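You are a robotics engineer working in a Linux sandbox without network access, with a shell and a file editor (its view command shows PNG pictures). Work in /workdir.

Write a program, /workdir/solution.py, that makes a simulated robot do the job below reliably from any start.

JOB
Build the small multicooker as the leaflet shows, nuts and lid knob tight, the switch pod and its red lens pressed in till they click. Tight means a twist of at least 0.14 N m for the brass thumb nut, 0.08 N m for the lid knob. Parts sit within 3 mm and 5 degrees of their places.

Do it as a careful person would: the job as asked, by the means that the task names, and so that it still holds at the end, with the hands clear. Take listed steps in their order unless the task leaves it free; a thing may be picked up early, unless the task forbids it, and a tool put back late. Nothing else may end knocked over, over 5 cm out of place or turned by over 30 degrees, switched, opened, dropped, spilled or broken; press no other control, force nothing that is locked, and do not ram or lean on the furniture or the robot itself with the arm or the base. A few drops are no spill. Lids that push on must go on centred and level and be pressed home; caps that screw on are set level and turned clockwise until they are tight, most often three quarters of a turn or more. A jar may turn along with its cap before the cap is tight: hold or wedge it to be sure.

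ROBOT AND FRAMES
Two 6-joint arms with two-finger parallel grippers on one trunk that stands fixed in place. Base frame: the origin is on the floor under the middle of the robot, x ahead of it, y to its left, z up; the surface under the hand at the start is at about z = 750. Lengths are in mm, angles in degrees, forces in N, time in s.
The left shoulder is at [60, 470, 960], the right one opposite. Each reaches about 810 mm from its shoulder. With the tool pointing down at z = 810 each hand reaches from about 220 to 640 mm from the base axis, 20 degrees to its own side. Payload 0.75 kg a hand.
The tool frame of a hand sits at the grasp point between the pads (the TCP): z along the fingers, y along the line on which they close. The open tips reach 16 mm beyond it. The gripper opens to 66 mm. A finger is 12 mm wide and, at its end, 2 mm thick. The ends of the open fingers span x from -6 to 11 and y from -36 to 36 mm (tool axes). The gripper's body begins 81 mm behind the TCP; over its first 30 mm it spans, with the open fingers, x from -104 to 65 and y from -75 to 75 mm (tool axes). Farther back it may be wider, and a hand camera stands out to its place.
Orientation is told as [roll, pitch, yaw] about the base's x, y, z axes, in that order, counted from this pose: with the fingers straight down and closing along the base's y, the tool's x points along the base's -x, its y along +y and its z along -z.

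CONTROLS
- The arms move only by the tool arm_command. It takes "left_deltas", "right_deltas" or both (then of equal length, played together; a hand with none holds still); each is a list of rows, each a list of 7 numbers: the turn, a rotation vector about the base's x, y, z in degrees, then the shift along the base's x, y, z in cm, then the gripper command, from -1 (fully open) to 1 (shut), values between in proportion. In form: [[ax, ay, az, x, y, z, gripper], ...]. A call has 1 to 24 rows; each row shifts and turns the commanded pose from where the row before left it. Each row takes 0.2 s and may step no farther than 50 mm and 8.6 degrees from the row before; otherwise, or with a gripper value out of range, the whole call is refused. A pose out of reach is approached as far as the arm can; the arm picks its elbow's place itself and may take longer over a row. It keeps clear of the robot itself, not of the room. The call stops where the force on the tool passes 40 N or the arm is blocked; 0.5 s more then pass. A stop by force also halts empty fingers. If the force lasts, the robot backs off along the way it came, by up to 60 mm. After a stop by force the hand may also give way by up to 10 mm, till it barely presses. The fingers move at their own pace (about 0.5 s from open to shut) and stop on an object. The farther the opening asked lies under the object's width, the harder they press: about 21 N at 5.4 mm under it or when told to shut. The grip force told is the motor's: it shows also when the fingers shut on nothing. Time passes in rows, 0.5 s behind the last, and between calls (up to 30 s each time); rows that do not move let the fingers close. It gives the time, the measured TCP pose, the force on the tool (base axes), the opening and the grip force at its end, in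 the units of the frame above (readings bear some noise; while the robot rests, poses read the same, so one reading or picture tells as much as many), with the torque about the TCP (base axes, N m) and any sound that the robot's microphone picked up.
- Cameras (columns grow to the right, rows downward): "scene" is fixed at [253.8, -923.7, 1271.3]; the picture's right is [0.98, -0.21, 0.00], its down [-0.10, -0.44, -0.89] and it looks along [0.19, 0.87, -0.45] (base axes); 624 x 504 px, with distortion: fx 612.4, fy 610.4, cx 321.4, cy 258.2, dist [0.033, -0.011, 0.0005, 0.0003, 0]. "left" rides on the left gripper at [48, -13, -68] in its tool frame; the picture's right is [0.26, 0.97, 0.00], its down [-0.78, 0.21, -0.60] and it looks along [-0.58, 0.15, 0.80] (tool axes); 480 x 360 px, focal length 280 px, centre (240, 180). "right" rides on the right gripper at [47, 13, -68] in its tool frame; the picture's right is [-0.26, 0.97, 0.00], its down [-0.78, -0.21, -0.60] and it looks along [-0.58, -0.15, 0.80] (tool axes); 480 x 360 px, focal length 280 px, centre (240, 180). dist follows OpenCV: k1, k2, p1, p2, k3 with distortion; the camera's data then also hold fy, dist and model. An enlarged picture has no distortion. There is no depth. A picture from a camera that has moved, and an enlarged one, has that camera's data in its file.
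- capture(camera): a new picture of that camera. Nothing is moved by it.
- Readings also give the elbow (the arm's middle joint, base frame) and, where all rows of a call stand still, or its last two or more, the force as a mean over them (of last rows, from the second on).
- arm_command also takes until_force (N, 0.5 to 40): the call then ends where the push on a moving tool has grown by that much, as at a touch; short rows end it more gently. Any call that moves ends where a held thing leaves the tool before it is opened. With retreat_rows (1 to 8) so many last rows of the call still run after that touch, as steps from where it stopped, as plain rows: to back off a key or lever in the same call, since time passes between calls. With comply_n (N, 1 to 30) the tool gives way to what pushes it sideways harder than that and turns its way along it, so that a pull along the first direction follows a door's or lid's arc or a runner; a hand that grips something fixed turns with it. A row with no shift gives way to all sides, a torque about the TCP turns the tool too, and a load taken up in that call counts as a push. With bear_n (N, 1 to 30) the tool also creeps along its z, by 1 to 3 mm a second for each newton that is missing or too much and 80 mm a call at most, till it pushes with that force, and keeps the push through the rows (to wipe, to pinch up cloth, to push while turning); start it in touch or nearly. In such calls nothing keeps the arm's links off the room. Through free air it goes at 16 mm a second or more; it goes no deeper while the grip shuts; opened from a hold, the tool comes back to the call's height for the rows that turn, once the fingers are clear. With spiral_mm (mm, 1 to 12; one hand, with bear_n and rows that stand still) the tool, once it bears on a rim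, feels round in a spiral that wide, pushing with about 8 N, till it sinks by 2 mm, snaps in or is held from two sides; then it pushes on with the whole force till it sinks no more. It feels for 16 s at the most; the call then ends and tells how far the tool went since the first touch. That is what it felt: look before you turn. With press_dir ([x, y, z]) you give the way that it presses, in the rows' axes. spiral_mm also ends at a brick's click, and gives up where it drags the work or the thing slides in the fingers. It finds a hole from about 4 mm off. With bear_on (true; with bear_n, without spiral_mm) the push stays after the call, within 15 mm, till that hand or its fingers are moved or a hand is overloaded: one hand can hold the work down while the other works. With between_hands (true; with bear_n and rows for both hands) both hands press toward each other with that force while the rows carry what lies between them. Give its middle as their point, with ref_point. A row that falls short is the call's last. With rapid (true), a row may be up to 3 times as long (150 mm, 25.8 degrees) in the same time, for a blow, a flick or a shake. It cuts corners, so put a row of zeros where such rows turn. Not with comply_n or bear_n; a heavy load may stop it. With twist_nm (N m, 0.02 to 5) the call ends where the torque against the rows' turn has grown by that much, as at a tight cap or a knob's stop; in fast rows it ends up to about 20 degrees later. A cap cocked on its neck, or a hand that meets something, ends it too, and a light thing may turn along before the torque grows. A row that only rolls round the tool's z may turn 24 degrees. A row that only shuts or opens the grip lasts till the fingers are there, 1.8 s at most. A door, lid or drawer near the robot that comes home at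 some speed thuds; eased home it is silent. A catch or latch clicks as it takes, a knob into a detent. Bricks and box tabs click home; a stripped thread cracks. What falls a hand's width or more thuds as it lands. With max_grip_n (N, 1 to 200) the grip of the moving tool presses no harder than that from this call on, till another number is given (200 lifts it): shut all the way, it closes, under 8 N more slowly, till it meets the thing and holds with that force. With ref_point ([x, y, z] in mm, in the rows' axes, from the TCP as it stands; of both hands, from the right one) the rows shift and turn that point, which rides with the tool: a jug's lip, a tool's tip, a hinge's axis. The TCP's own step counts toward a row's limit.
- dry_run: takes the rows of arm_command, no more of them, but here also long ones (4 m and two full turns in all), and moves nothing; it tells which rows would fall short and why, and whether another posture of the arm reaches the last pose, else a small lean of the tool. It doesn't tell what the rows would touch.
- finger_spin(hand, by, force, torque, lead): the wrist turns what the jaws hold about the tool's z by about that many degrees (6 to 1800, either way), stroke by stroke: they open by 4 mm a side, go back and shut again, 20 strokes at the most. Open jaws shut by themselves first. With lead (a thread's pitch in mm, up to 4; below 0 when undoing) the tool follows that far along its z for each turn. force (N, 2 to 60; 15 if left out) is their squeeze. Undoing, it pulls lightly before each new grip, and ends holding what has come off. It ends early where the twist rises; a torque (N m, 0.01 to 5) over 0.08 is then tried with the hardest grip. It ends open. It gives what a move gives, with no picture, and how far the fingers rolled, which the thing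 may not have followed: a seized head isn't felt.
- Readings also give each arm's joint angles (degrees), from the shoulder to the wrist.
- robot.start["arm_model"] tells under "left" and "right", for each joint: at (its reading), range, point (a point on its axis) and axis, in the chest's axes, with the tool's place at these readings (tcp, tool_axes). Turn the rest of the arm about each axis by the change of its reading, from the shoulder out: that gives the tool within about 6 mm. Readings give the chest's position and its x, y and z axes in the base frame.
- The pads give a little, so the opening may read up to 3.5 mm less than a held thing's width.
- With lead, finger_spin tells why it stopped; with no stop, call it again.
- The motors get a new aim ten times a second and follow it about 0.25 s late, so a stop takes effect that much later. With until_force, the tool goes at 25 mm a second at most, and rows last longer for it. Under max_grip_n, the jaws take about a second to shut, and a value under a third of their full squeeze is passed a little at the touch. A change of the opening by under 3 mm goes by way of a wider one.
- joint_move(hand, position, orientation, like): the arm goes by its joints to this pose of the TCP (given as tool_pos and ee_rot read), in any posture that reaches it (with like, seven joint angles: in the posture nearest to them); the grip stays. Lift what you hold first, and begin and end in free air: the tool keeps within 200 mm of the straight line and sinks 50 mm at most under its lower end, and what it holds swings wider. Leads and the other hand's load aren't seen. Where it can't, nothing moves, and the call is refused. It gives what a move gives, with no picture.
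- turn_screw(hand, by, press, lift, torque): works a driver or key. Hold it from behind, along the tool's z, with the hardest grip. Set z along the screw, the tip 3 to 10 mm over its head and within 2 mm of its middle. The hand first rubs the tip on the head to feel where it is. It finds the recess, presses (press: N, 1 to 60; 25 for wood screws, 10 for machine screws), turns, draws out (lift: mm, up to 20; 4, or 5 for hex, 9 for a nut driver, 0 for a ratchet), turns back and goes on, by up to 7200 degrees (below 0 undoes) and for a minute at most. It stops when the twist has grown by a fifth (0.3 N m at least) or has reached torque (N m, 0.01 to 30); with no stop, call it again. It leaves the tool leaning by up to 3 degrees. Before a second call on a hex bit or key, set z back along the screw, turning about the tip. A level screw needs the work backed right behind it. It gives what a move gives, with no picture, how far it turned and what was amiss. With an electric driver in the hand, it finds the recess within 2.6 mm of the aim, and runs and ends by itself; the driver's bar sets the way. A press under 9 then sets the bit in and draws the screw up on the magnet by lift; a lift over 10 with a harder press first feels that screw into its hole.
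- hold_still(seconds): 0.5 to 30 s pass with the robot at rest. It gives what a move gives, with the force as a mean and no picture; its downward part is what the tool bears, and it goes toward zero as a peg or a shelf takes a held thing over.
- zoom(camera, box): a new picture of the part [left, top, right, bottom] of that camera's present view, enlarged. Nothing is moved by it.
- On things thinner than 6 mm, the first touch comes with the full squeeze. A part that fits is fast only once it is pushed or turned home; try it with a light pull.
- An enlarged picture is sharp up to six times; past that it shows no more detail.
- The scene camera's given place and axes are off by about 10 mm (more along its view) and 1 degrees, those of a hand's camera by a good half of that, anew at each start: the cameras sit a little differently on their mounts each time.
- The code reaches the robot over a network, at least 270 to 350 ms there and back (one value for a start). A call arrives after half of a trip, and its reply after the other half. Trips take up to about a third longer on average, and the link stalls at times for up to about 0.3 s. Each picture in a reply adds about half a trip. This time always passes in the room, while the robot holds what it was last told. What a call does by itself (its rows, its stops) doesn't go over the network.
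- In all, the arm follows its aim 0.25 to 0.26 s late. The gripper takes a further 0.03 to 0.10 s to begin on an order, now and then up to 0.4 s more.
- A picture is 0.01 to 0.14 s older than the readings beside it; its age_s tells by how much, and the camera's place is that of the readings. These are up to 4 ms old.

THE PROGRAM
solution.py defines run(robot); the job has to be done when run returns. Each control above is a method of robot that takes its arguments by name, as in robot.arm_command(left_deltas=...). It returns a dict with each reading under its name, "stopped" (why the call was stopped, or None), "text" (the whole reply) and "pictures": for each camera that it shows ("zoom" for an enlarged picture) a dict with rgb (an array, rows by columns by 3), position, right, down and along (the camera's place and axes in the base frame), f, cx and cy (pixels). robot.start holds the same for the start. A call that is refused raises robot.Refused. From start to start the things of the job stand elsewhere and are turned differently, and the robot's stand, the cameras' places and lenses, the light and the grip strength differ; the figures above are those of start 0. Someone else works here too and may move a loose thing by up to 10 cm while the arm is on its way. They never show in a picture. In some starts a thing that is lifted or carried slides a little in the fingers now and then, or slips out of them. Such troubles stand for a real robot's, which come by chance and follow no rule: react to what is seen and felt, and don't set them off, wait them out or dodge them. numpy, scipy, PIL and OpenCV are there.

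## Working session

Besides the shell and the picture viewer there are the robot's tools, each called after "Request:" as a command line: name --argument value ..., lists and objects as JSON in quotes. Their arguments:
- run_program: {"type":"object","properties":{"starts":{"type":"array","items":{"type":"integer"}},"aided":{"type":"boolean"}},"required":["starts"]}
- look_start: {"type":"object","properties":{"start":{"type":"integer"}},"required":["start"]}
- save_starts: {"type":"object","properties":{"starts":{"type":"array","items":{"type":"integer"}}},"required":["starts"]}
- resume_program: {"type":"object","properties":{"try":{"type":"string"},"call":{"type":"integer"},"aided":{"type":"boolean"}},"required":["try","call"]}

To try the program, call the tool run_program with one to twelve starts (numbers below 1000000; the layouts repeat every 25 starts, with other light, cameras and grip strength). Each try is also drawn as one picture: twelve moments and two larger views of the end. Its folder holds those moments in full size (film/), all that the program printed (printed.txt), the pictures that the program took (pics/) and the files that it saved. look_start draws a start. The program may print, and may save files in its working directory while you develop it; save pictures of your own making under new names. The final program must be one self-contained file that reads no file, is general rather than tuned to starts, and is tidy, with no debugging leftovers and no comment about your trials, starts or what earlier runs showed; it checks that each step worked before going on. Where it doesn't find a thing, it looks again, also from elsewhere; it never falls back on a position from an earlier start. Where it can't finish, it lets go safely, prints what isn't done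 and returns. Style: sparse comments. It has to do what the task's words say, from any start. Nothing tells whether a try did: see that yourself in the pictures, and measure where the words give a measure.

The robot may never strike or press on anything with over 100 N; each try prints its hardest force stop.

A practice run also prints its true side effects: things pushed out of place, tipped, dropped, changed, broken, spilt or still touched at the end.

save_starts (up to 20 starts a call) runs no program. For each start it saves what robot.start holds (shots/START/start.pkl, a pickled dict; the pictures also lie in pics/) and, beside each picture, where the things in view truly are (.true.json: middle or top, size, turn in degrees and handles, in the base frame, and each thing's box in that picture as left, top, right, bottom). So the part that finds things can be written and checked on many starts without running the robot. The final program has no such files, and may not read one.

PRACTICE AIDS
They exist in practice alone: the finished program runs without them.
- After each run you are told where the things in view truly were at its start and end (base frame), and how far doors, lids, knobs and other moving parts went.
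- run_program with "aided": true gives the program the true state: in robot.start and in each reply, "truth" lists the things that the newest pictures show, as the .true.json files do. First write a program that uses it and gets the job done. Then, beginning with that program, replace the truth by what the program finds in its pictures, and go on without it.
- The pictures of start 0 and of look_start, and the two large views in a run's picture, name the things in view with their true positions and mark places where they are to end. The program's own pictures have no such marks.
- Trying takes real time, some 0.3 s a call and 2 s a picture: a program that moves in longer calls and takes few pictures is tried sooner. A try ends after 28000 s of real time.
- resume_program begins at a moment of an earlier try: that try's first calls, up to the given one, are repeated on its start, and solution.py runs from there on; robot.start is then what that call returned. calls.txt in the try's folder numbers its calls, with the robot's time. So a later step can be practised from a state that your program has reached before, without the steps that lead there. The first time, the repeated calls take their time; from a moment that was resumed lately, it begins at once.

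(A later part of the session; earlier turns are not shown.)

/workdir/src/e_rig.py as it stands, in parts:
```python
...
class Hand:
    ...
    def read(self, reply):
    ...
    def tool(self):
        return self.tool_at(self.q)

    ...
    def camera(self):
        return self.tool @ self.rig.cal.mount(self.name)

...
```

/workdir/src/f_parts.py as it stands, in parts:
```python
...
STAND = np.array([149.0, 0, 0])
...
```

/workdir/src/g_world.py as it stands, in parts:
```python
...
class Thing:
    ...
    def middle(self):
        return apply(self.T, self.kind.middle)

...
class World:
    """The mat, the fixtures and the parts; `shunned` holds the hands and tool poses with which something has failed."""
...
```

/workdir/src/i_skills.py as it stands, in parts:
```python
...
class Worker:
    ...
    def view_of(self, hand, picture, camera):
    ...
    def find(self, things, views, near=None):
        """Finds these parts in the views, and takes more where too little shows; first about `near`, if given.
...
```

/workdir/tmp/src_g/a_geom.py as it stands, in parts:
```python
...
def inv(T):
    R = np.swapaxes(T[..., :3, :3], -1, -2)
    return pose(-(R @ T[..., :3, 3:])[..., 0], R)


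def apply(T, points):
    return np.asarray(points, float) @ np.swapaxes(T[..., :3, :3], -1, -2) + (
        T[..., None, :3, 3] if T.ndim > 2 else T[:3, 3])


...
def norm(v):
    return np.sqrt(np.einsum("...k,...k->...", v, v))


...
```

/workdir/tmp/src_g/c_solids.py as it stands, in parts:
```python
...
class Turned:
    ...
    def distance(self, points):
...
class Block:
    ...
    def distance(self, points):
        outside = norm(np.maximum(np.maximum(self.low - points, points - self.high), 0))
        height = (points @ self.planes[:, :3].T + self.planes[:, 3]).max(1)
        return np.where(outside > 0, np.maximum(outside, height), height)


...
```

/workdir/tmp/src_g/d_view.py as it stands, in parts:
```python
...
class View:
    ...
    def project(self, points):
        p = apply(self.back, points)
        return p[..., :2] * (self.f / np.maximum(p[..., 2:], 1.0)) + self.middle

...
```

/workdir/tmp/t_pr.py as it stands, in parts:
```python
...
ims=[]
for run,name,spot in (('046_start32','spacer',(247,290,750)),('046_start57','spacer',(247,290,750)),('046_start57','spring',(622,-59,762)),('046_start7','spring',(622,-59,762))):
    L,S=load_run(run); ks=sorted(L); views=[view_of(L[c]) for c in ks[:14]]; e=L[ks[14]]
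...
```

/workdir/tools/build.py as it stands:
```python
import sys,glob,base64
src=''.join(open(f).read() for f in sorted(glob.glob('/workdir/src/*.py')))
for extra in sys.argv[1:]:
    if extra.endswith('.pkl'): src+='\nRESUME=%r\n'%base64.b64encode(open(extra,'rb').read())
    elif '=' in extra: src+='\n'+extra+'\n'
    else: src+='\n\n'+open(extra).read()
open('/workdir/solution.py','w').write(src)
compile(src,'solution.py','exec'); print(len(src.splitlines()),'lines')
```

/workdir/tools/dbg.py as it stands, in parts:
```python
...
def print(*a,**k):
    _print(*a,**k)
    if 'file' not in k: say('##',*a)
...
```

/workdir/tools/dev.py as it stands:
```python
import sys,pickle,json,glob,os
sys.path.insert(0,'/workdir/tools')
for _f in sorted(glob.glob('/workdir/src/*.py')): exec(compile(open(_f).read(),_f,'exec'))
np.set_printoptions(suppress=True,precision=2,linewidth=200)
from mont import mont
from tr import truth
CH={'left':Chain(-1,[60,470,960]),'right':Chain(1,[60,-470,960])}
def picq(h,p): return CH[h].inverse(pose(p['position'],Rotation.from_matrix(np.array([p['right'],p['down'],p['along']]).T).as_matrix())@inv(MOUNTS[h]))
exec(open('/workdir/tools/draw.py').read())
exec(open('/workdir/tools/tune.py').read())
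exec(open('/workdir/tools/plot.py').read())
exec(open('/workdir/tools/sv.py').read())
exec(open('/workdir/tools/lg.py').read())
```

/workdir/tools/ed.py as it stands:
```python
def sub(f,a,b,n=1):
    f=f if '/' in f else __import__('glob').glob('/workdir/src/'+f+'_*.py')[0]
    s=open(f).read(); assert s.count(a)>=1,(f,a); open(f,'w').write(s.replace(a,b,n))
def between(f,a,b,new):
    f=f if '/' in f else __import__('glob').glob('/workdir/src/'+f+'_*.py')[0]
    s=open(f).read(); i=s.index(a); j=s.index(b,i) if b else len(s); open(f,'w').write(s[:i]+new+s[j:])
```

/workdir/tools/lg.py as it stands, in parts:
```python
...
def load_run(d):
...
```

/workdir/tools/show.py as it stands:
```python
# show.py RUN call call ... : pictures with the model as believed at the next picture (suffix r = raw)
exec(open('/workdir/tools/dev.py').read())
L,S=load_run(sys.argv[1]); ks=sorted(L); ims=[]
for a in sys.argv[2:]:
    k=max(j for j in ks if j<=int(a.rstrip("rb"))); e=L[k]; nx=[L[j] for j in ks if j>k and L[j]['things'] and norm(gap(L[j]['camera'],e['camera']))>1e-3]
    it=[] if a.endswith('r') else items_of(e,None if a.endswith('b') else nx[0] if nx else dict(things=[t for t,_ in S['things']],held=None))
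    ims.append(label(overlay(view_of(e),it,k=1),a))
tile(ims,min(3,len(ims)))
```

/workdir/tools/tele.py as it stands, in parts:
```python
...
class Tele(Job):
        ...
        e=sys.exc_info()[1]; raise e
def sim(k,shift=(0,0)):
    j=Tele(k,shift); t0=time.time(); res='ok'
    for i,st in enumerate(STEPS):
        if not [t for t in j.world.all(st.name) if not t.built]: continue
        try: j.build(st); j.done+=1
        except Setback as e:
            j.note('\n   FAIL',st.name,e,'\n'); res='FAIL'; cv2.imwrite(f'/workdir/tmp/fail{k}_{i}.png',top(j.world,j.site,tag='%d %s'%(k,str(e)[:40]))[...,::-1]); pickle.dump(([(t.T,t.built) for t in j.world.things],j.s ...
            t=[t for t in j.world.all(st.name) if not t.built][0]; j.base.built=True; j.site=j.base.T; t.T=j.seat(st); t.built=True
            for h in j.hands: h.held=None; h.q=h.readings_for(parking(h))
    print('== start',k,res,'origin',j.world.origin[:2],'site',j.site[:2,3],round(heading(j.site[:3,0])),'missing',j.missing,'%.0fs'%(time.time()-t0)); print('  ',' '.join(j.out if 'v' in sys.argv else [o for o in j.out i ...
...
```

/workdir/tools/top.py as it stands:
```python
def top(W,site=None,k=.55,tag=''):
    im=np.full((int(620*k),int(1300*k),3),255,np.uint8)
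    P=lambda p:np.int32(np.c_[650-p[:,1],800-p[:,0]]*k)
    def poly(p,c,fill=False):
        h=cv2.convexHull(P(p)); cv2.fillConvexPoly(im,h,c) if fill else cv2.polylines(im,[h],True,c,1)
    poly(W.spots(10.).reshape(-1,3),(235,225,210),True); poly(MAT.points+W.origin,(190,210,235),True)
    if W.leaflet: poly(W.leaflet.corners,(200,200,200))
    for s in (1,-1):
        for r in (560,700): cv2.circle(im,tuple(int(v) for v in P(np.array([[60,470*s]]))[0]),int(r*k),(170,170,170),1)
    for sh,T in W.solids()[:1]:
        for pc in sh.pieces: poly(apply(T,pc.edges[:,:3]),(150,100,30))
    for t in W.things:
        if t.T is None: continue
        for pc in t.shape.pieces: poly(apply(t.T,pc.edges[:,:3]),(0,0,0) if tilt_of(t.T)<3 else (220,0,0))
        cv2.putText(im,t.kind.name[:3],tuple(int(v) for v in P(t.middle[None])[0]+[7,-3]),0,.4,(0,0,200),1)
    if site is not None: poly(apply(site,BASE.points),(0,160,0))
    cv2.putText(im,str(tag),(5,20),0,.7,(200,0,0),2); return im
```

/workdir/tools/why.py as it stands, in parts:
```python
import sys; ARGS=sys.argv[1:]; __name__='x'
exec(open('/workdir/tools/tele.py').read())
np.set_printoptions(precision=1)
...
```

View /workdir/tmp/m.png

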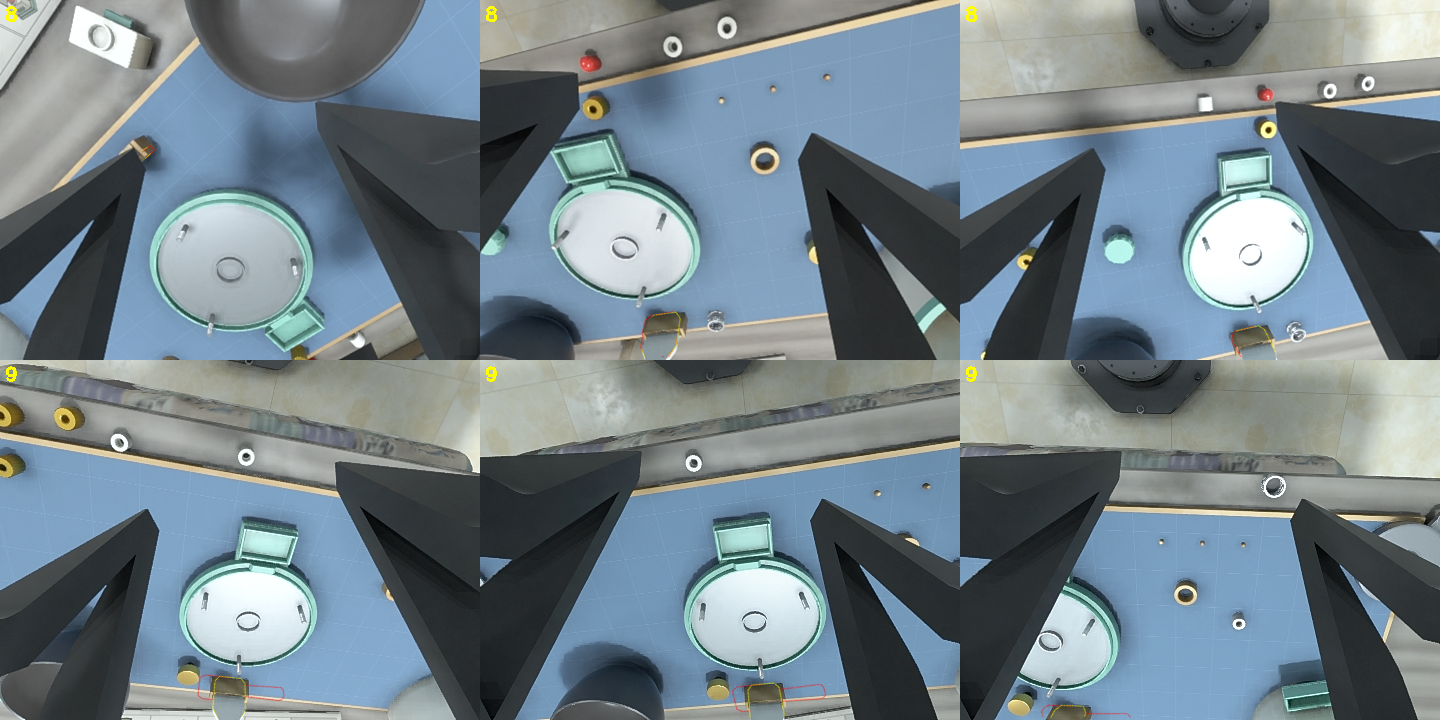

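```bash
cd /workdir && python - <<'EOF'
exec(open('tools/ed.py').read())
between('i','''                big = stand or''','''            missing = [''','''                big = thing.shape.radius > 30 and (thing.kind.name != "paddle" or merit and T[2, 2] > 0.9)
                if merit > (0.33 if big or sights else 0.45) and (big or area[1] == 25 or abs(T[2, 2]) > 0.9):
                    thing.T = T
                    continue
                if stand:
                    hunches.append((0.31, thing.shape.radius, world.origin + STAND + thing.kind.middle))
                if merit > 0.15:
                    hunches.append((merit, thing.shape.radius, apply(T, thing.kind.middle)))
''')
EOF
cat > tmp/t_find.py <<'EOF'
# dry test of find(): replays logged pictures as the answers to further looks
exec(open('/workdir/tools/tele.py').read().split("def sim(")[0])
L,S=load_run('046_start57'); ks=sorted(L); V=[view_of(L[c]) for c in ks[:14]]
j=Tele(7); W=j.world=World(S['origin']); n=[0]
def look(h):
    n[0]+=1
    c=min(ks[14:],key=lambda c:norm(L[c]['camera'][:3,3]-h.camera[:3,3])+1000*(L[c]['f']>300)); print('look',h.name,h.tool[:3,3],c); return view_of(L[c])
def close(h,p,r):
    c=min(ks[14:],key=lambda c:norm(view_of(L[c]).project(p)-[240,180])+1000*(L[c]['f']<300)); print('  close',p,c); return view_of(L[c])
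j.look=look; j.look_closely=close
t0=time.time()
try: j.find(W.things,V)
except Setback as e: print(e)
print([(t.kind.name,t.middle.round()) for t in W.things[-4:] if t.T is not None],time.time()-t0)
EOF
timeout 280 python tmp/t_find.py | tail -30 & timeout 280 python tools/tele.py 3; wait
```

```text
look right [ 222. -259.  871.] 50
  close [ 246. -245.  759.] 51
look right [529. -98. 916.] 36
look left [230. 151. 956.] 88
look left [188. 290. 956.] 41
look left [205.   1. 956.] 74
look right [ 262. -608.  964.] 44
look right [ 260. -498.  885.] 66
  close [ 285. -512.  774.] 67
look left [262. 371. 960.] 41
look left [205. 101. 956.] 88
look left [318. 247. 876.] 70
  close [334. 227. 773.] 126
look left [324. 203. 876.] 62
  close [333. 227. 773.] 126
[('spring', array([334., 227., 773.])), ('spacer', array([610.,  56., 769.])), ('spacer', array([647.,  36., 757.])), ('spacer', array([246., 290., 757.]))] 46.98135232925415
== start 3 ok origin [445.  29.] site [385.  89.] 0 missing [] 51s
   nut:l(t45>45 e65>106)>[303. 369.] pot:r(t9>8 e81>56 sk9) 28
```

```bash
cd /workdir && python - <<'EOF'
exec(open('tools/ed.py').read())
between('g','''        if merit > best[0]:
            points = apply(fit.T, thing''','''        if best[0] > (0.4 if''','''        if merit > best[0] and thing.kind.name != "paddle":
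            points = apply(fit.T, thing.shape.points[::7])
            depth = -np.min([s.distance(apply(inv(T), points), 0) for s, T in others], 0)
            merit *= 0 if depth.max() > 4 or np.mean(depth > 0.5) > 0.12 else 0.7 if depth.max() > 1.5 else 1
        if merit > best[0] and not (world.leaflet and world.leaflet.distance(apply(fit.T, thing.kind.hull)).mean() < -8):
            best = merit, fit.T
''')
EOF
python tools/show.py 046_start57 70 71 126; timeout 280 python tmp/t_find.py | tail -12
```

```text
  close [274. 355. 774.] 126
look left [224.  57. 956.] 62
look right [ 593. -625.  953.] 133
look right [ 600. -530.  886.] 133
  close [ 628. -525.  774.] 134
look left [582. 236. 929.] 90
look left [205. 251. 956.] 41
look left [222. 223. 865.] 41
  close [221. 197. 762.] 126
look left [201. 173. 865.] 62
  close [218. 192. 762.] 126
[('spring', array([213., 185., 762.])), ('spacer', array([610.,  56., 769.])), ('spacer', array([647.,  36., 757.])), ('spacer', array([246., 290., 757.]))] 58.93979239463806
```

View /workdir/tmp/m.png

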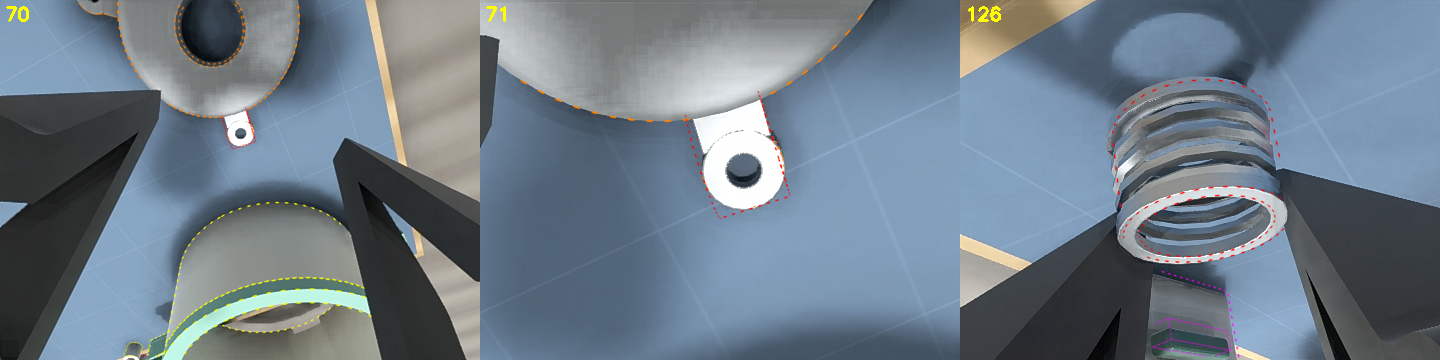

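```bash
cd /workdir && python tools/build.py tools/dbg.py CAP=5400 && python -m pyflakes solution.py | head
```

```text
2819 lines
python3.13: No module named pyflakes
```

Request:
run_program --starts '[12,13,14,15,16,17,18,19,20,21,22,23]'

```text
start 12: the program ran to its end; ended at 2061 s after 994 calls; force stops 0; side effects: none; picture: runs/047_start12/film.png
truly, at the start (base frame, mm): ceramic spacer middle [605.0, 173.0, 769.0], turned -169.0 degrees; ceramic spacer middle [508.0, 272.0, 769.0], turned 28.0 degrees; ceramic spacer middle [381.0, 77.0, 769.0], turned -115.0 degrees; coil spring middle [354.0, 247.0, 758.0], turned -61.0 degrees; heating plate middle [420.0, 442.0, 769.0], turned -113.0 degrees; round thermostat middle [423.0, 246.0, 774.0], turned 25.0 degrees; cooker shell middle [685.0, 398.0, 806.0], turned -111.0 degrees; small black pot middle [640.0, -175.0, 800.0], turned -90.0 degrees; steel lid middle [433.0, -424.0, 780.0], turned -28.0 degrees; drip cup middle [763.0, -291.0, 762.0], turned 2.0 degrees; paddle holder middle [608.0, -432.0, 773.0], turned -95.0 degrees; rice paddle middle [693.0, 29.0, 829.0], turned -90.0 degrees; brass thumb nut middle [373.0, -255.0, 771.0], turned -154.0 degrees; brass thumb nut middle [371.0, -25.0, 771.0], turned 11.0 degrees; brass thumb nut middle [376.0, -155.0, 771.0], turned 72.0 degrees; switch pod middle [533.0, -136.0, 785.0], turned -98.0 degrees
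truly, at the end (base frame, mm): cooker shell middle [464.0, -152.0, 826.0], turned -116.0 degrees; small black pot middle [463.0, -153.0, 848.0], turned -102.0 degrees; steel lid middle [463.0, -154.0, 900.0], turned -173.0 degrees; drip cup middle [763.0, -291.0, 762.0], turned 2.0 degrees; rice paddle middle [694.0, 29.0, 829.0], turned -90.0 degrees; switch pod middle [362.0, -107.0, 797.0], turned -115.0 degrees; pilot lens middle [365.0, -108.0, 825.0], turned 12.0 degrees
Setback: the fingers do not get round the pod
Setback: the fingers do not get round the spacer
Setback: the fingers do not get round the spacer
Setback: no hand can take the cup to its place
Setback: no hand can take the cup to its place
Setback: no hand can take the cup to its place
Setback: no hand can take the cup to its place
Setback: no hand can take the cup to its place
Setback: no hand can take the cup to its place
Setback: no hand can take the cup to its place
Setback: no hand can take the cup to its place
Setback: no hand can take the cup to its place
Setback: no hand can take the cup to its place
Setback: no hand can take the cup to its place
Setback: no hand can take the cup to its place
Setback: no hand can take the cup to its place
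Setback: no hand can take the cup to its place
Not done: no hand can take the cup to its place
done 15 calls 994 t=2061 cpu=253 wall=4140

start 13: the program ran to its end; ended at 2419 s after 881 calls; force stops 0; side effects: none; picture: runs/047_start13/film.png
truly, at the start (base frame, mm): ceramic spacer middle [276.0, -94.0, 769.0], turned -103.0 degrees; ceramic spacer middle [332.0, 37.0, 769.0], turned 127.0 degrees; ceramic spacer middle [260.0, -57.0, 757.0], turned -61.0 degrees; coil spring middle [298.0, 129.0, 770.0], turned 28.0 degrees; heating plate middle [332.0, 280.0, 769.0], turned -14.0 degrees; round thermostat middle [391.0, 116.0, 774.0], turned -106.0 degrees; cooker shell middle [564.0, 242.0, 806.0], turned 79.0 degrees; small black pot middle [540.0, -325.0, 800.0], turned -90.0 degrees; steel lid middle [345.0, -535.0, 782.0], turned -139.0 degrees; drip cup middle [619.0, -517.0, 780.0], turned 51.0 degrees; paddle holder middle [643.0, -349.0, 773.0], turned 179.0 degrees; rice paddle middle [593.0, -121.0, 829.0], turned -90.0 degrees; brass thumb nut middle [281.0, -157.0, 771.0], turned 157.0 degrees; brass thumb nut middle [289.0, -208.0, 771.0], turned 25.0 degrees; brass thumb nut middle [295.0, -265.0, 771.0], turned 112.0 degrees; switch pod middle [349.0, -329.0, 785.0], turned 169.0 degrees
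truly, at the end (base frame, mm): cooker shell middle [401.0, -155.0, 826.0], turned -93.0 degrees; small black pot middle [402.0, -156.0, 848.0], turned -59.0 degrees; steel lid middle [401.0, -156.0, 900.0], turned 6.0 degrees; paddle holder middle [397.0, -259.0, 837.0], turned -93.0 degrees; rice paddle middle [397.0, -256.0, 885.0], turned 178.0 degrees; switch pod middle [289.0, -152.0, 797.0], turned -93.0 degrees; pilot lens middle [293.0, -153.0, 825.0], turned 8.0 degrees; lid knob middle [401.0, -156.0, 925.0], turned -173.0 degrees; cooker base middle [380.0, -156.0, 785.0], turned -93.0 degrees
Setback: the fingers do not get round the plate
Setback: something is in the way of the right hand
done 18 calls 881 t=2419 cpu=255 wall=5401

start 14: the program ran to its end; ended at 1552 s after 784 calls; force stops 1, the hardest at 44 N; side effects: rc knob is still touched; picture: runs/047_start14/film.png
truly, at the start (base frame, mm): ceramic spacer middle [232.0, 42.0, 769.0], turned -160.0 degrees; ceramic spacer middle [305.0, 158.0, 769.0], turned -4.0 degrees; ceramic spacer middle [453.0, -11.0, 769.0], turned 101.0 degrees; coil spring middle [488.0, 30.0, 770.0], turned -29.0 degrees; heating plate middle [274.0, 261.0, 769.0], turned 94.0 degrees; round thermostat middle [232.0, -116.0, 774.0], turned 95.0 degrees; cooker shell middle [519.0, 209.0, 806.0], turned 58.0 degrees; small black pot middle [536.0, -318.0, 800.0], turned 10.0 degrees; steel lid middle [296.0, -527.0, 782.0], turned 106.0 degrees; drip cup middle [365.0, -340.0, 780.0], turned 115.0 degrees; paddle holder middle [419.0, -525.0, 785.0], turned -1.0 degrees; rice paddle middle [543.0, -121.0, 829.0], turned -90.0 degrees; brass thumb nut middle [318.0, -275.0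, 771.0], turned -48.0 degrees; brass thumb nut middle [462.0, -517.0, 771.0], turned 78.0 degrees; brass thumb nut middle [478.0, -456.0, 771.0], turned 178.0 degrees; switch pod middle [599.0, -582.0, 773.0], turned 50.0 degrees
truly, at the end (base frame, mm): cooker shell middle [387.0, -119.0, 826.0], turned -84.0 degrees; small black pot middle [388.0, -121.0, 848.0], turned 45.0 degrees; steel lid middle [542.0, -485.0, 783.0], turned 47.0 degrees; drip cup middle [393.0, -245.0, 780.0], turned 135.0 degrees; paddle holder middle [419.0, -525.0, 785.0], turned -1.0 degrees; rice paddle middle [544.0, -120.0, 829.0], turned -90.0 degrees; switch pod middle [276.0, -132.0, 797.0], turned -84.0 degrees; pilot lens middle [279.0, -131.0, 825.0], turned -85.0 degrees; lid knob middle [542.0, -485.0, 811.0], turned -9.0 degrees; cooker kit board middle [400.0, -120.0, 769.0], turned -90.0 degrees; cooker base middle [366.0, -123.0, 785.0], turned -84.0 degrees; multicooker leaflet middle [773.0, -105.0, 883.0], turned -87.0 degrees
Setback: the spring has slid in the fingers
Setback: the spring has slid in the fingers
Setback: something is in the way of the right hand
Setback: the fingers missed the pod
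Setback: stopped in row 9 (right hand): the held thing left the tool; the commanded pose is now the measured one
Setback: the cooker is not where it was
Setback: stopped in row 13 (right hand): the force on the tool passed its limit at 44 N (the readings are from after the stop); the commanded pose is now the measured one
Setback: the knob does not show in the hand
Setback: the knob does not show in the hand
Setback: no hand can take the knob to its place
Setback: no hand can take the knob to its place
Setback: no hand can take the knob to its place
Setback: no hand can take the knob to its place
Setback: no hand can take the knob to its place
Setback: no hand can take the knob to its place
Setback: no hand can take the knob to its place
Setback: no hand can take the knob to its place
Setback: no hand can take the knob to its place
Setback: no hand can take the knob to its place
Not done: no hand can take the knob to its place
Setback: no hand can take the knob to its place
Setback: no hand can take the knob to its place
Setback: no hand can take the knob to its place
Setback: no hand can take the knob to its place
Setback: no hand can take the knob to its place
Setback: no hand can take the knob to its place
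Setback: no hand can take the knob to its place
Setback: no hand can take the knob to its place
Setback: no hand can take the knob to its place
Setback: no hand can take the knob to its place
Setback: no hand can take the knob to its place
Setback: no hand can take the knob to its place
Setback: no hand can take the knob to its place
Setback: no hand can take the knob to its place
Not done: no hand can take the knob to its place
done 14 calls 784 t=1551 cpu=295 wall=3699

start 15: the program ran to its end; ended at 1061 s after 506 calls; force stops 3, the hardest at 48 N; side effects: none; picture: runs/047_start15/film.png
truly, at the start (base frame, mm): ceramic spacer middle [513.0, 102.0, 769.0], turned -55.0 degrees; ceramic spacer middle [626.0, 85.0, 769.0], turned 119.0 degrees; ceramic spacer middle [283.0, -238.0, 769.0], turned 100.0 degrees; coil spring middle [251.0, 87.0, 758.0], turned -170.0 degrees; heating plate middle [316.0, 336.0, 769.0], turned -103.0 degrees; round thermostat middle [250.0, 1.0, 766.0], turned -88.0 degrees; cooker shell middle [583.0, 317.0, 805.0], turned -41.0 degrees; small black pot middle [554.0, -284.0, 800.0], turned 100.0 degrees; steel lid middle [347.0, -522.0, 781.0], turned -128.0 degrees; drip cup middle [521.0, -436.0, 780.0], turned 6.0 degrees; paddle holder middle [607.0, -465.0, 785.0], turned -120.0 degrees; rice paddle middle [593.0, -71.0, 829.0], turned -90.0 degrees; brass thumb nut middle [417.0, -296.0, 771.0], turned -154.0 degrees; brass thumb nut middle [344.0, -328.0, 771.0], turned 25.0 degrees; brass thumb nut middle [251.0, -329.0, 760.0], turned -95.0 degrees; switch pod middle [584.0, -537.0, 779.0], turned 60.0 degrees
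truly, at the end (base frame, mm): ceramic spacer middle [466.0, -104.0, 789.0], turned -51.0 degrees; ceramic spacer middle [367.0, -159.0, 789.0], turned 115.0 degrees; ceramic spacer middle [367.0, -45.0, 789.0], turned -105.0 degrees; heating plate middle [392.0, -114.0, 803.0], turned 149.0 degrees; round thermostat middle [250.0, 1.0, 766.0], turned -88.0 degrees; cooker shell middle [584.0, 318.0, 805.0], turned -41.0 degrees; small black pot middle [534.0, -151.0, 800.0], turned 25.0 degrees; steel lid middle [347.0, -522.0, 781.0], turned -128.0 degrees; drip cup middle [521.0, -436.0, 780.0], turned 6.0 degrees; paddle holder middle [607.0, -465.0, 785.0], turned -120.0 degrees; rice paddle middle [594.0, -71.0, 829.0], turned -90.0 degrees; brass thumb nut middle [466.0, -103.0, 815.0], turned 163.0 degrees; brass thumb nut middle [487.0, -587.0, 759.0], turned 132.0 degrees; brass thumb nut middle [251.0, -329.0, 760.0], turned -95.0 degrees; switch pod middle [584.0, -537.0, 779.0], turned 59.0 degrees; lid knob middle [392.0, -262.0, 777.0], turned -33.0 degrees
Setback: something is in the way of the right hand
Setback: the nut does not show on its thread
Setback: the nut has slid in the fingers
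Setback: stopped in row 18 (right hand): the force on the tool passed its limit at 40 N (the readings are from after the stop); the commanded pose is now the measured one
Setback: the nut has slid in the fingers
Setback: the nut does not get down to the table
Setback: the nut has slid in the fingers
Setback: stopped in row 3 (right hand): the force on the tool passed its limit at 48 N (the readings are from after the stop); the commanded pose is now the measured one
Setback: the nut has slid in the fingers
Setback: the nut has slid in the fingers
Setback: the nut has slid in the fingers
Setback: the nut does not get down to the table
Setback: the nut does not get down to the table
Setback: stopped in row 9 (right hand): the force on the tool passed its limit at 42 N (the readings are from after the stop); the commanded pose is now the measured one
Setback: the cooker is not where it was
Not done: the cooker is not where it was
done 5 calls 506 t=1061 cpu=210 wall=2504

start 16: the program ran to its end; ended at 572 s after 252 calls; force stops 0; side effects: rc spacer2 is still touched; picture: runs/047_start16/film.png
truly, at the start (base frame, mm): ceramic spacer middle [307.0, 153.0, 757.0], turned 88.0 degrees; ceramic spacer middle [468.0, -129.0, 769.0], turned -148.0 degrees; ceramic spacer middle [484.0, 104.0, 769.0], turned -45.0 degrees; coil spring middle [463.0, 231.0, 770.0], turned -31.0 degrees; heating plate middle [372.0, 370.0, 769.0], turned -127.0 degrees; round thermostat middle [576.0, 111.0, 774.0], turned 169.0 degrees; cooker shell middle [585.0, 282.0, 806.0], turned -90.0 degrees; small black pot middle [642.0, -206.0, 800.0], turned -10.0 degrees; steel lid middle [371.0, -471.0, 779.0], turned 5.0 degrees; drip cup middle [601.0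, -506.0, 768.0], turned -41.0 degrees; paddle holder middle [414.0, -233.0, 785.0], turned 171.0 degrees; rice paddle middle [643.0, -21.0, 829.0], turned -90.0 degrees; brass thumb nut middle [302.0, -132.0, 759.0], turned 139.0 degrees; brass thumb nut middle [352.0, -151.0, 771.0], turned 127.0 degrees; brass thumb nut middle [448.0, -356.0, 771.0], turned 80.0 degrees; switch pod middle [546.0, -436.0, 785.0], turned 79.0 degrees
truly, at the end (base frame, mm): ceramic spacer middle [307.0, 153.0, 757.0], turned 88.0 degrees; ceramic spacer middle [519.0, -177.0, 789.0], turned -87.0 degrees; ceramic spacer middle [345.0, 272.0, 783.0], turned 150.0 degrees; coil spring middle [454.0, -179.0, 790.0], turned 1.0 degrees; heating plate middle [372.0, 370.0, 769.0], turned -127.0 degrees; round thermostat middle [576.0, 111.0, 774.0], turned 169.0 degrees; cooker shell middle [585.0, 282.0, 806.0], turned -90.0 degrees; small black pot middle [642.0, -206.0, 800.0], turned -10.0 degrees; steel lid middle [371.0, -471.0, 779.0], turned 5.0 degrees; drip cup middle [601.0, -506.0, 768.0], turned -41.0 degrees; paddle holder middle [493.0, -389.0, 785.0], turned 151.0 degrees; rice paddle middle [643.0, -21.0, 829.0], turned -90.0 degrees; brass thumb nut middle [302.0, -132.0, 759.0], turned 139.0 degrees; brass thumb nut middle [583.0, -360.0, 771.0], turned 6.0 degrees; brass thumb nut middle [448.0, -356.0, 771.0], turned 80.0 degrees; switch pod middle [546.0, -436.0, 785.0], turned 79.0 degrees
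Setback: the spacer does not show in the hand
Setback: the spacer does not show in the hand
Setback: the spacer does not show in the hand
Setback: the spacer does not show in the hand
Setback: the spacer does not show in the hand
Setback: the spacer does not show in the hand
Setback: the spacer does not show in the hand
Setback: the spacer does not show in the hand
Setback: the spacer does not show in the hand
Setback: the spacer does not show in the hand
Setback: the spacer does not show in the hand
Setback: the spacer does not show in the hand
Setback: the spacer does not show in the hand
Setback: the spacer does not show in the hand
Not done: the spacer does not show in the hand
Setback: the spacer does not show in the hand
Setback: the spacer does not show in the hand
Setback: the spacer does not show in the hand
Setback: the spacer does not show in the hand
Setback: the spacer does not show in the hand
Setback: the spacer does not show in the hand
Setback: the spacer does not show in the hand
Setback: the spacer does not show in the hand
Setback: the spacer does not show in the hand
Setback: the spacer does not show in the hand
Setback: the spacer does not show in the hand
Setback: the spacer does not show in the hand
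Setback: the spacer does not show in the hand
Setback: the spacer does not show in the hand
Not done: the spacer does not show in the hand
done 2 calls 252 t=572 cpu=117 wall=1360

start 17: the program ran to its end; ended at 1814 s after 928 calls; force stops 0; side effects: none; picture: runs/047_start17/film.png
truly, at the start (base frame, mm): ceramic spacer middle [241.0, 490.0, 757.0], turned -130.0 degrees; ceramic spacer middle [238.0, 241.0, 757.0], turned 89.0 degrees; ceramic spacer middle [262.0, -68.0, 757.0], turned 56.0 degrees; coil spring middle [256.0, 422.0, 763.0], turned 90.0 degrees; heating plate middle [354.0, 459.0, 769.0], turned -1.0 degrees; round thermostat middle [339.0, 286.0, 774.0], turned -157.0 degrees; cooker shell middle [568.0, 436.0, 806.0], turned -114.0 degrees; small black pot middle [579.0, -84.0, 800.0], turned -161.0 degrees; steel lid middle [359.0, -238.0, 782.0], turned -171.0 degrees; drip cup middle [617.0, -303.0, 780.0], turned 67.0 degrees; paddle holder middle [487.0, -225.0, 785.0], turned -83.0 degrees; rice paddle middle [593.0, 129.0, 829.0], turned -90.0 degrees; brass thumb nut middle [560.0, 148.0, 771.0], turned 54.0 degrees; brass thumb nut middle [370.0, -65.0, 771.0], turned 65.0 degrees; brass thumb nut middle [411.0, -119.0, 771.0], turned -117.0 degrees; switch pod middle [520.0, -359.0, 773.0], turned -51.0 degrees
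truly, at the end (base frame, mm): cooker shell middle [392.0, 147.0, 826.0], turned -92.0 degrees; small black pot middle [393.0, 144.0, 848.0], turned -116.0 degrees; steel lid middle [392.0, 144.0, 900.0], turned 169.0 degrees; paddle holder middle [388.0, 43.0, 837.0], turned -92.0 degrees; rice paddle middle [389.0, 44.0, 885.0], turned 178.0 degrees; switch pod middle [279.0, 150.0, 797.0], turned -93.0 degrees; pilot lens middle [283.0, 150.0, 825.0], turned -92.0 degrees; lid knob middle [392.0, 144.0, 925.0], turned 43.0 degrees
Setback: the spring has slid in the fingers
Setback: the fingers missed the nut
Setback: the fingers do not get round the pot
Setback: the fingers do not get round the cup
done 18 calls 928 t=1814 cpu=241 wall=3933

start 18: the program ran to its end; ended at 2479 s after 875 calls; force stops 0; side effects: rc knob is still touched; picture: runs/047_start18/film.png
truly, at the start (base frame, mm): ceramic spacer middle [294.0, 58.0, 769.0], turned -154.0 degrees; ceramic spacer middle [247.0, -121.0, 757.0], turned -52.0 degrees; ceramic spacer middle [243.0, 209.0, 757.0], turned -166.0 degrees; coil spring middle [609.0, -12.0, 770.0], turned -142.0 degrees; heating plate middle [356.0, 306.0, 769.0], turned 111.0 degrees; round thermostat middle [355.0, -1.0, 774.0], turned -86.0 degrees; cooker shell middle [591.0, 242.0, 806.0], turned -172.0 degrees; small black pot middle [566.0, -318.0, 800.0], turned -121.0 degrees; steel lid middle [401.0, -532.0, 782.0], turned 96.0 degrees; drip cup middle [440.0, -333.0, 780.0], turned 174.0 degrees; paddle holder middle [525.0, -466.0, 785.0], turned 47.0 degrees; rice paddle middle [593.0, -121.0, 829.0], turned -90.0 degrees; brass thumb nut middle [252.0, -174.0, 760.0], turned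 90.0 degrees; brass thumb nut middle [241.0, -234.0, 759.0], turned -161.0 degrees; brass thumb nut middle [339.0, -346.0, 771.0], turned -150.0 degrees; switch pod middle [581.0, -597.0, 773.0], turned -21.0 degrees
truly, at the end (base frame, mm): ceramic spacer middle [445.0, -146.0, 789.0], turned -111.0 degrees; heating plate middle [393.0, -131.0, 803.0], turned -106.0 degrees; round thermostat middle [381.0, -126.0, 798.0], turned 88.0 degrees; cooker shell middle [382.0, -125.0, 826.0], turned -105.0 degrees; small black pot middle [385.0, -124.0, 848.0], turned -99.0 degrees; steel lid middle [385.0, -124.0, 900.0], turned 166.0 degrees; drip cup middle [440.0, -333.0, 780.0], turned 174.0 degrees; paddle holder middle [525.0, -466.0, 785.0], turned 47.0 degrees; rice paddle middle [594.0, -120.0, 829.0], turned -90.0 degrees; brass thumb nut middle [445.0, -145.0, 810.0], turned 74.0 degrees; switch pod middle [275.0, -96.0, 797.0], turned -106.0 degrees; pilot lens middle [278.0, -97.0, 825.0], turned -135.0 degrees; lid knob middle [385.0, -124.0, 925.0], turned 131.0 degrees; cooker base middle [361.0, -121.0, 785.0], turned -106.0 degrees; cooker kit board middle [450.0, -120.0, 769.0], turned -90.0 degrees; multicooker leaflet middle [793.0, -104.0, 883.0], turned -86.0 degrees
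Setback: the fingers do not get round the spring
Setback: the spring has slid in the fingers
Setback: the nut does not show on its thread
Setback: something is in the way of the right hand
Setback: the shell has slid in the fingers
done 14 calls 875 t=2478 cpu=311 wall=5409

start 19: the program ran to its end; ended at 1634 s after 733 calls; force stops 0; side effects: none; picture: runs/047_start19/film.png
truly, at the start (base frame, mm): ceramic spacer middle [521.0, 184.0, 769.0], turned 96.0 degrees; ceramic spacer middle [377.0, 150.0, 769.0], turned -164.0 degrees; ceramic spacer middle [348.0, -33.0, 757.0], turned -36.0 degrees; coil spring middle [662.0, 101.0, 770.0], turned 95.0 degrees; heating plate middle [411.0, 357.0, 769.0], turned -161.0 degrees; round thermostat middle [648.0, 156.0, 774.0], turned 145.0 degrees; cooker shell middle [625.0, 371.0, 806.0], turned 96.0 degrees; small black pot middle [687.0, -193.0, 800.0], turned 1.0 degrees; steel lid middle [450.0, -363.0, 782.0], turned 33.0 degrees; drip cup middle [520.0, -126.0, 780.0], turned -167.0 degrees; paddle holder middle [708.0, -392.0, 785.0], turned 135.0 degrees; rice paddle middle [693.0, 29.0, 829.0], turned -90.0 degrees; brass thumb nut middle [342.0, -96.0, 759.0], turned -173.0 degrees; brass thumb nut middle [610.0, -341.0, 771.0], turned -137.0 degrees; switch pod middle [641.0, -444.0, 773.0], turned -97.0 degrees; pilot lens middle [350.0, -226.0, 760.0], turned -147.0 degrees
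truly, at the end (base frame, mm): ceramic spacer middle [435.0, -240.0, 789.0], turned -2.0 degrees; ceramic spacer middle [461.0, -129.0, 789.0], turned -84.0 degrees; ceramic spacer middle [544.0, -206.0, 789.0], turned 162.0 degrees; heating plate middle [492.0, -195.0, 803.0], turned -103.0 degrees; round thermostat middle [648.0, 156.0, 774.0], turned 145.0 degrees; cooker shell middle [625.0, 371.0, 806.0], turned 96.0 degrees; small black pot middle [687.0, -193.0, 800.0], turned 1.0 degrees; steel lid middle [450.0, -363.0, 782.0], turned 33.0 degrees; drip cup middle [391.0, -488.0, 768.0], turned 0.0 degrees; paddle holder middle [708.0, -392.0, 785.0], turned 135.0 degrees; rice paddle middle [693.0, 29.0, 829.0], turned -90.0 degrees; brass thumb nut middle [342.0, -96.0, 759.0], turned -173.0 degrees; brass thumb nut middle [544.0, -206.0, 815.0], turned 82.0 degrees; brass thumb nut middle [394.0, -16.0, 771.0], turned 46.0 degrees; switch pod middle [641.0, -444.0, 773.0], turned -97.0 degrees; pilot lens middle [350.0, -226.0, 760.0], turned -147.0 degrees
Setback: the fingers missed the base
Setback: the fingers missed the base
Setback: the fingers missed the base
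Setback: the fingers missed the base
Setback: the fingers do not get round the spacer
Setback: the fingers do not get round the spacer
Setback: stopped in row 11 (left hand): the held thing left the tool; the commanded pose is now the measured one
Setback: the nut does not show on its thread
Setback: the nut cannot be found
Setback: the nut cannot be found
Setback: the nut has slid in the fingers
Setback: the nut has slid in the fingers
Setback: the nut has slid in the fingers
Setback: the nut has slid in the fingers
Setback: something is in the way of the right hand
Not done: something is in the way of the right hand
done 5 calls 733 t=1634 cpu=296 wall=2934

start 20: the program ran to its end; ended at 2213 s after 696 calls; force stops 1, the hardest at 55 N; side effects: none; picture: runs/047_start20/film.png
truly, at the start (base frame, mm): ceramic spacer middle [278.0, 127.0, 769.0], turned 120.0 degrees; ceramic spacer middle [417.0, 18.0, 769.0], turned 76.0 degrees; ceramic spacer middle [272.0, -264.0, 769.0], turned 131.0 degrees; coil spring middle [542.0, 28.0, 770.0], turned -60.0 degrees; heating plate middle [335.0, 281.0, 769.0], turned -97.0 degrees; round thermostat middle [442.0, 74.0, 774.0], turned -12.0 degrees; cooker shell middle [551.0, 271.0, 806.0], turned 63.0 degrees; small black pot middle [540.0, -325.0, 800.0], turned -90.0 degrees; steel lid middle [355.0, -475.0, 782.0], turned -90.0 degrees; drip cup middle [655.0, -296.0, 768.0], turned 61.0 degrees; paddle holder middle [674.0, -526.0, 758.0], turned -16.0 degrees; rice paddle middle [593.0, -121.0, 829.0], turned -90.0 degrees; brass thumb nut middle [554.0, -55.0, 771.0], turned -179.0 degrees; brass thumb nut middle [485.0, -454.0, 771.0], turned 147.0 degrees; brass thumb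 nut middle [405.0, -375.0, 771.0], turned -85.0 degrees; switch pod middle [614.0, -589.0, 773.0], turned 86.0 degrees
truly, at the end (base frame, mm): ceramic spacer middle [451.0, -142.0, 789.0], turned 9.0 degrees; ceramic spacer middle [346.0, -187.0, 789.0], turned -128.0 degrees; heating plate middle [377.0, -146.0, 803.0], turned 143.0 degrees; round thermostat middle [386.0, -134.0, 798.0], turned -18.0 degrees; cooker shell middle [542.0, -458.0, 806.0], turned -103.0 degrees; small black pot middle [542.0, -453.0, 800.0], turned -134.0 degrees; steel lid middle [355.0, -475.0, 782.0], turned -90.0 degrees; paddle holder middle [674.0, -526.0, 758.0], turned -16.0 degrees; rice paddle middle [593.0, -120.0, 829.0], turned -90.0 degrees; brass thumb nut middle [451.0, -142.0, 810.0], turned 154.0 degrees; brass thumb nut middle [347.0, -188.0, 810.0], turned 137.0 degrees; brass thumb nut middle [360.0, -74.0, 810.0], turned -124.0 degrees; switch pod middle [614.0, -589.0, 773.0], turned 86.0 degrees; pilot lens middle [461.0, -544.0, 772.0], turned 64.0 degrees; lid knob middle [252.0, -348.0, 762.0], turned 166.0 degrees
Setback: the fingers do not get round the spacer
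Setback: stopped in row 10 (left hand): the held thing left the tool; the commanded pose is now the measured one
Setback: stopped in row 8 (right hand): the held thing left the tool; the commanded pose is now the measured one
Setback: the fingers do not get round the shell
Setback: something is in the way of the right hand
Setback: something is in the way of the right hand
Setback: something is in the way of the right hand
Setback: something is in the way of the right hand
Setback: something is in the way of the right hand
Setback: something is in the way of the right hand
Setback: the shell has slid in the fingers
Setback: the shell has slid in the fingers
Setback: the shell does not show in the hand
Setback: the shell has slid in the fingers
Setback: the shell has slid in the fingers
Setback: the shell does not show in the hand
Setback: stopped in row 20 (right hand): the force on the tool passed its limit at 55 N (the readings are from after the stop); the commanded pose is now the measured one
Not done: stopped in row 20 (right hand): the force on the tool passed its limit at 55 N (the readings are from after the stop); the commanded pose is now the measured one
Setback: the shell does not get down to the table
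Setback: the shell does not get down to the table
done 9 calls 696 t=2213 cpu=373 wall=5061

start 21: the program did not end by itself; ended at 187 s after 69 calls; force stops 0; side effects: none; picture: runs/047_start21/film.png
truly, at the start (base frame, mm): ceramic spacer middle [556.0, 32.0, 769.0], turned 157.0 degrees; ceramic spacer middle [250.0, -136.0, 757.0], turned 137.0 degrees; ceramic spacer middle [431.0, 300.0, 769.0], turned 20.0 degrees; coil spring middle [437.0, 348.0, 770.0], turned -81.0 degrees; heating plate middle [324.0, 353.0, 769.0], turned 77.0 degrees; round thermostat middle [276.0, 177.0, 774.0], turned -7.0 degrees; cooker shell middle [608.0, 214.0, 806.0], turned 89.0 degrees; small black pot middle [540.0, -275.0, 800.0], turned -90.0 degrees; steel lid middle [327.0, -433.0, 782.0], turned 24.0 degrees; drip cup middle [434.0, -214.0, 780.0], turned -25.0 degrees; paddle holder middle [600.0, -498.0, 785.0], turned -141.0 degrees; rice paddle middle [593.0, -71.0, 829.0], turned -90.0 degrees; brass thumb nut middle [391.0, 52.0, 771.0], turned -42.0 degrees; brass thumb nut middle [281.0, -178.0, 771.0], turned -75.0 degrees; brass thumb nut middle [253.0, -52.0, 760.0], turned 90.0 degrees; switch pod middle [681.0, -387.0, 773.0], turned 38.0 degrees
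truly, at the end (base frame, mm): ceramic spacer middle [556.0, 32.0, 769.0], turned 157.0 degrees; ceramic spacer middle [250.0, -136.0, 757.0], turned 137.0 degrees; ceramic spacer middle [431.0, 300.0, 769.0], turned 20.0 degrees; coil spring middle [437.0, 348.0, 770.0], turned -81.0 degrees; heating plate middle [324.0, 353.0, 769.0], turned 77.0 degrees; round thermostat middle [276.0, 177.0, 774.0], turned -7.0 degrees; cooker shell middle [608.0, 214.0, 806.0], turned 89.0 degrees; small black pot middle [540.0, -275.0, 800.0], turned -90.0 degrees; steel lid middle [327.0, -433.0, 782.0], turned 24.0 degrees; drip cup middle [434.0, -214.0, 780.0], turned -25.0 degrees; paddle holder middle [600.0, -498.0, 785.0], turned -141.0 degrees; rice paddle middle [593.0, -71.0, 829.0], turned -90.0 degrees; brass thumb nut middle [391.0, 52.0, 771.0], turned -42.0 degrees; brass thumb nut middle [281.0, -178.0, 771.0], turned -75.0 degrees; brass thumb nut middle [253.0, -52.0, 760.0], turned 90.0 degrees; switch pod middle [681.0, -387.0, 773.0], turned 38.0 degrees

start 22: the program ran to its end; ended at 2155 s after 1112 calls; force stops 0; side effects: none; picture: runs/047_start22/film.png
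truly, at the start (base frame, mm): ceramic spacer middle [271.0, 239.0, 769.0], turned 105.0 degrees; ceramic spacer middle [258.0, -57.0, 757.0], turned -92.0 degrees; ceramic spacer middle [257.0, 293.0, 757.0], turned 64.0 degrees; coil spring middle [431.0, 126.0, 770.0], turned -164.0 degrees; heating plate middle [292.0, 403.0, 769.0], turned 86.0 degrees; round thermostat middle [376.0, 187.0, 774.0], turned -22.0 degrees; cooker shell middle [586.0, 236.0, 806.0], turned 87.0 degrees; small black pot middle [556.0, -197.0, 800.0], turned -87.0 degrees; steel lid middle [327.0, -400.0, 782.0], turned -63.0 degrees; drip cup middle [399.0, -256.0, 780.0], turned 157.0 degrees; paddle holder middle [672.0, -254.0, 773.0], turned 24.0 degrees; rice paddle middle [593.0, -21.0, 829.0], turned -90.0 degrees; brass thumb nut middle [273.0, 80.0, 771.0], turned 127.0 degrees; brass thumb nut middle [452.0, -209.0, 771.0], turned 128.0 degrees; brass thumb nut middle [284.0, -176.0, 771.0], turned 48.0 degrees; switch pod middle [661.0, -456.0, 768.0], turned 53.0 degrees
truly, at the end (base frame, mm): cooker shell middle [400.0, -117.0, 826.0], turned -107.0 degrees; small black pot middle [399.0, -118.0, 848.0], turned -83.0 degrees; steel lid middle [399.0, -118.0, 900.0], turned -130.0 degrees; drip cup middle [430.0, -21.0, 832.0], turned 72.0 degrees; paddle holder middle [369.0, -216.0, 837.0], turned 73.0 degrees; rice paddle middle [371.0, -216.0, 885.0], turned 164.0 degrees; switch pod middle [292.0, -86.0, 797.0], turned -108.0 degrees; pilot lens middle [296.0, -87.0, 825.0], turned 174.0 degrees; lid knob middle [399.0, -118.0, 925.0], turned 155.0 degrees
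Setback: the spring has slid in the fingers
Setback: the spring has slid in the fingers
Setback: something is in the way of the right hand
Setback: something is in the way of the right hand
Setback: the lens does not click
Setback: the fingers do not get round the holder
Setback: something is in the way of the right hand
Setback: something is in the way of the right hand
done 18 calls 1112 t=2155 cpu=316 wall=4452

start 23: the program ran to its end; ended at 2649 s after 912 calls; force stops 0; side effects: rc knob is still touched; picture: runs/047_start23/film.png
truly, at the start (base frame, mm): ceramic spacer middle [505.0, 157.0, 769.0], turned 10.0 degrees; ceramic spacer middle [260.0, 182.0, 757.0], turned -87.0 degrees; ceramic spacer middle [363.0, 275.0, 769.0], turned 179.0 degrees; coil spring middle [252.0, 96.0, 758.0], turned -69.0 degrees; heating plate middle [343.0, 442.0, 769.0], turned -152.0 degrees; round thermostat middle [604.0, 130.0, 774.0], turned -51.0 degrees; cooker shell middle [535.0, 332.0, 806.0], turned -90.0 degrees; small black pot middle [540.0, -175.0, 800.0], turned -90.0 degrees; steel lid middle [598.0, -429.0, 778.0], turned 180.0 degrees; drip cup middle [679.0, -214.0, 768.0], turned -34.0 degrees; paddle holder middle [335.0, -147.0, 785.0], turned -180.0 degrees; rice paddle middle [593.0, 29.0, 829.0], turned -90.0 degrees; brass thumb nut middle [404.0, -94.0, 771.0], turned 135.0 degrees; brass thumb nut middle [414.0, -177.0, 771.0], turned -179.0 degrees; brass thumb nut middle [245.0, -83.0, 760.0], turned 86.0 degrees; switch pod middle [657.0, -315.0, 773.0], turned -171.0 degrees
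truly, at the end (base frame, mm): cooker shell middle [423.0, 103.0, 826.0], turned -89.0 degrees; small black pot middle [424.0, 101.0, 848.0], turned 5.0 degrees; steel lid middle [424.0, 101.0, 900.0], turned -108.0 degrees; drip cup middle [679.0, -214.0, 768.0], turned -34.0 degrees; paddle holder middle [335.0, -147.0, 785.0], turned -180.0 degrees; switch pod middle [311.0, 97.0, 797.0], turned -88.0 degrees; pilot lens middle [315.0, 97.0, 825.0], turned -98.0 degrees; lid knob middle [424.0, 101.0, 925.0], turned -39.0 degrees; cooker base middle [401.0, 101.0, 785.0], turned -88.0 degrees; cooker kit board middle [450.0, 30.0, 769.0], turned -90.0 degrees; multicooker leaflet middle [805.0, 92.0, 883.0], turned -89.0 degrees
Setback: stopped in row 15 (left hand): the held thing left the tool; the commanded pose is now the measured one
Setback: stopped in row 21 (right hand): the held thing left the tool; the commanded pose is now the measured one
Setback: stopped in row 12 (left hand): the held thing left the tool; the commanded pose is now the measured one
Setback: the fingers missed the nut
Setback: the nut is upside down
Setback: the fingers do not get round the knob
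done 14 calls 912 t=2649 cpu=284 wall=5431
```

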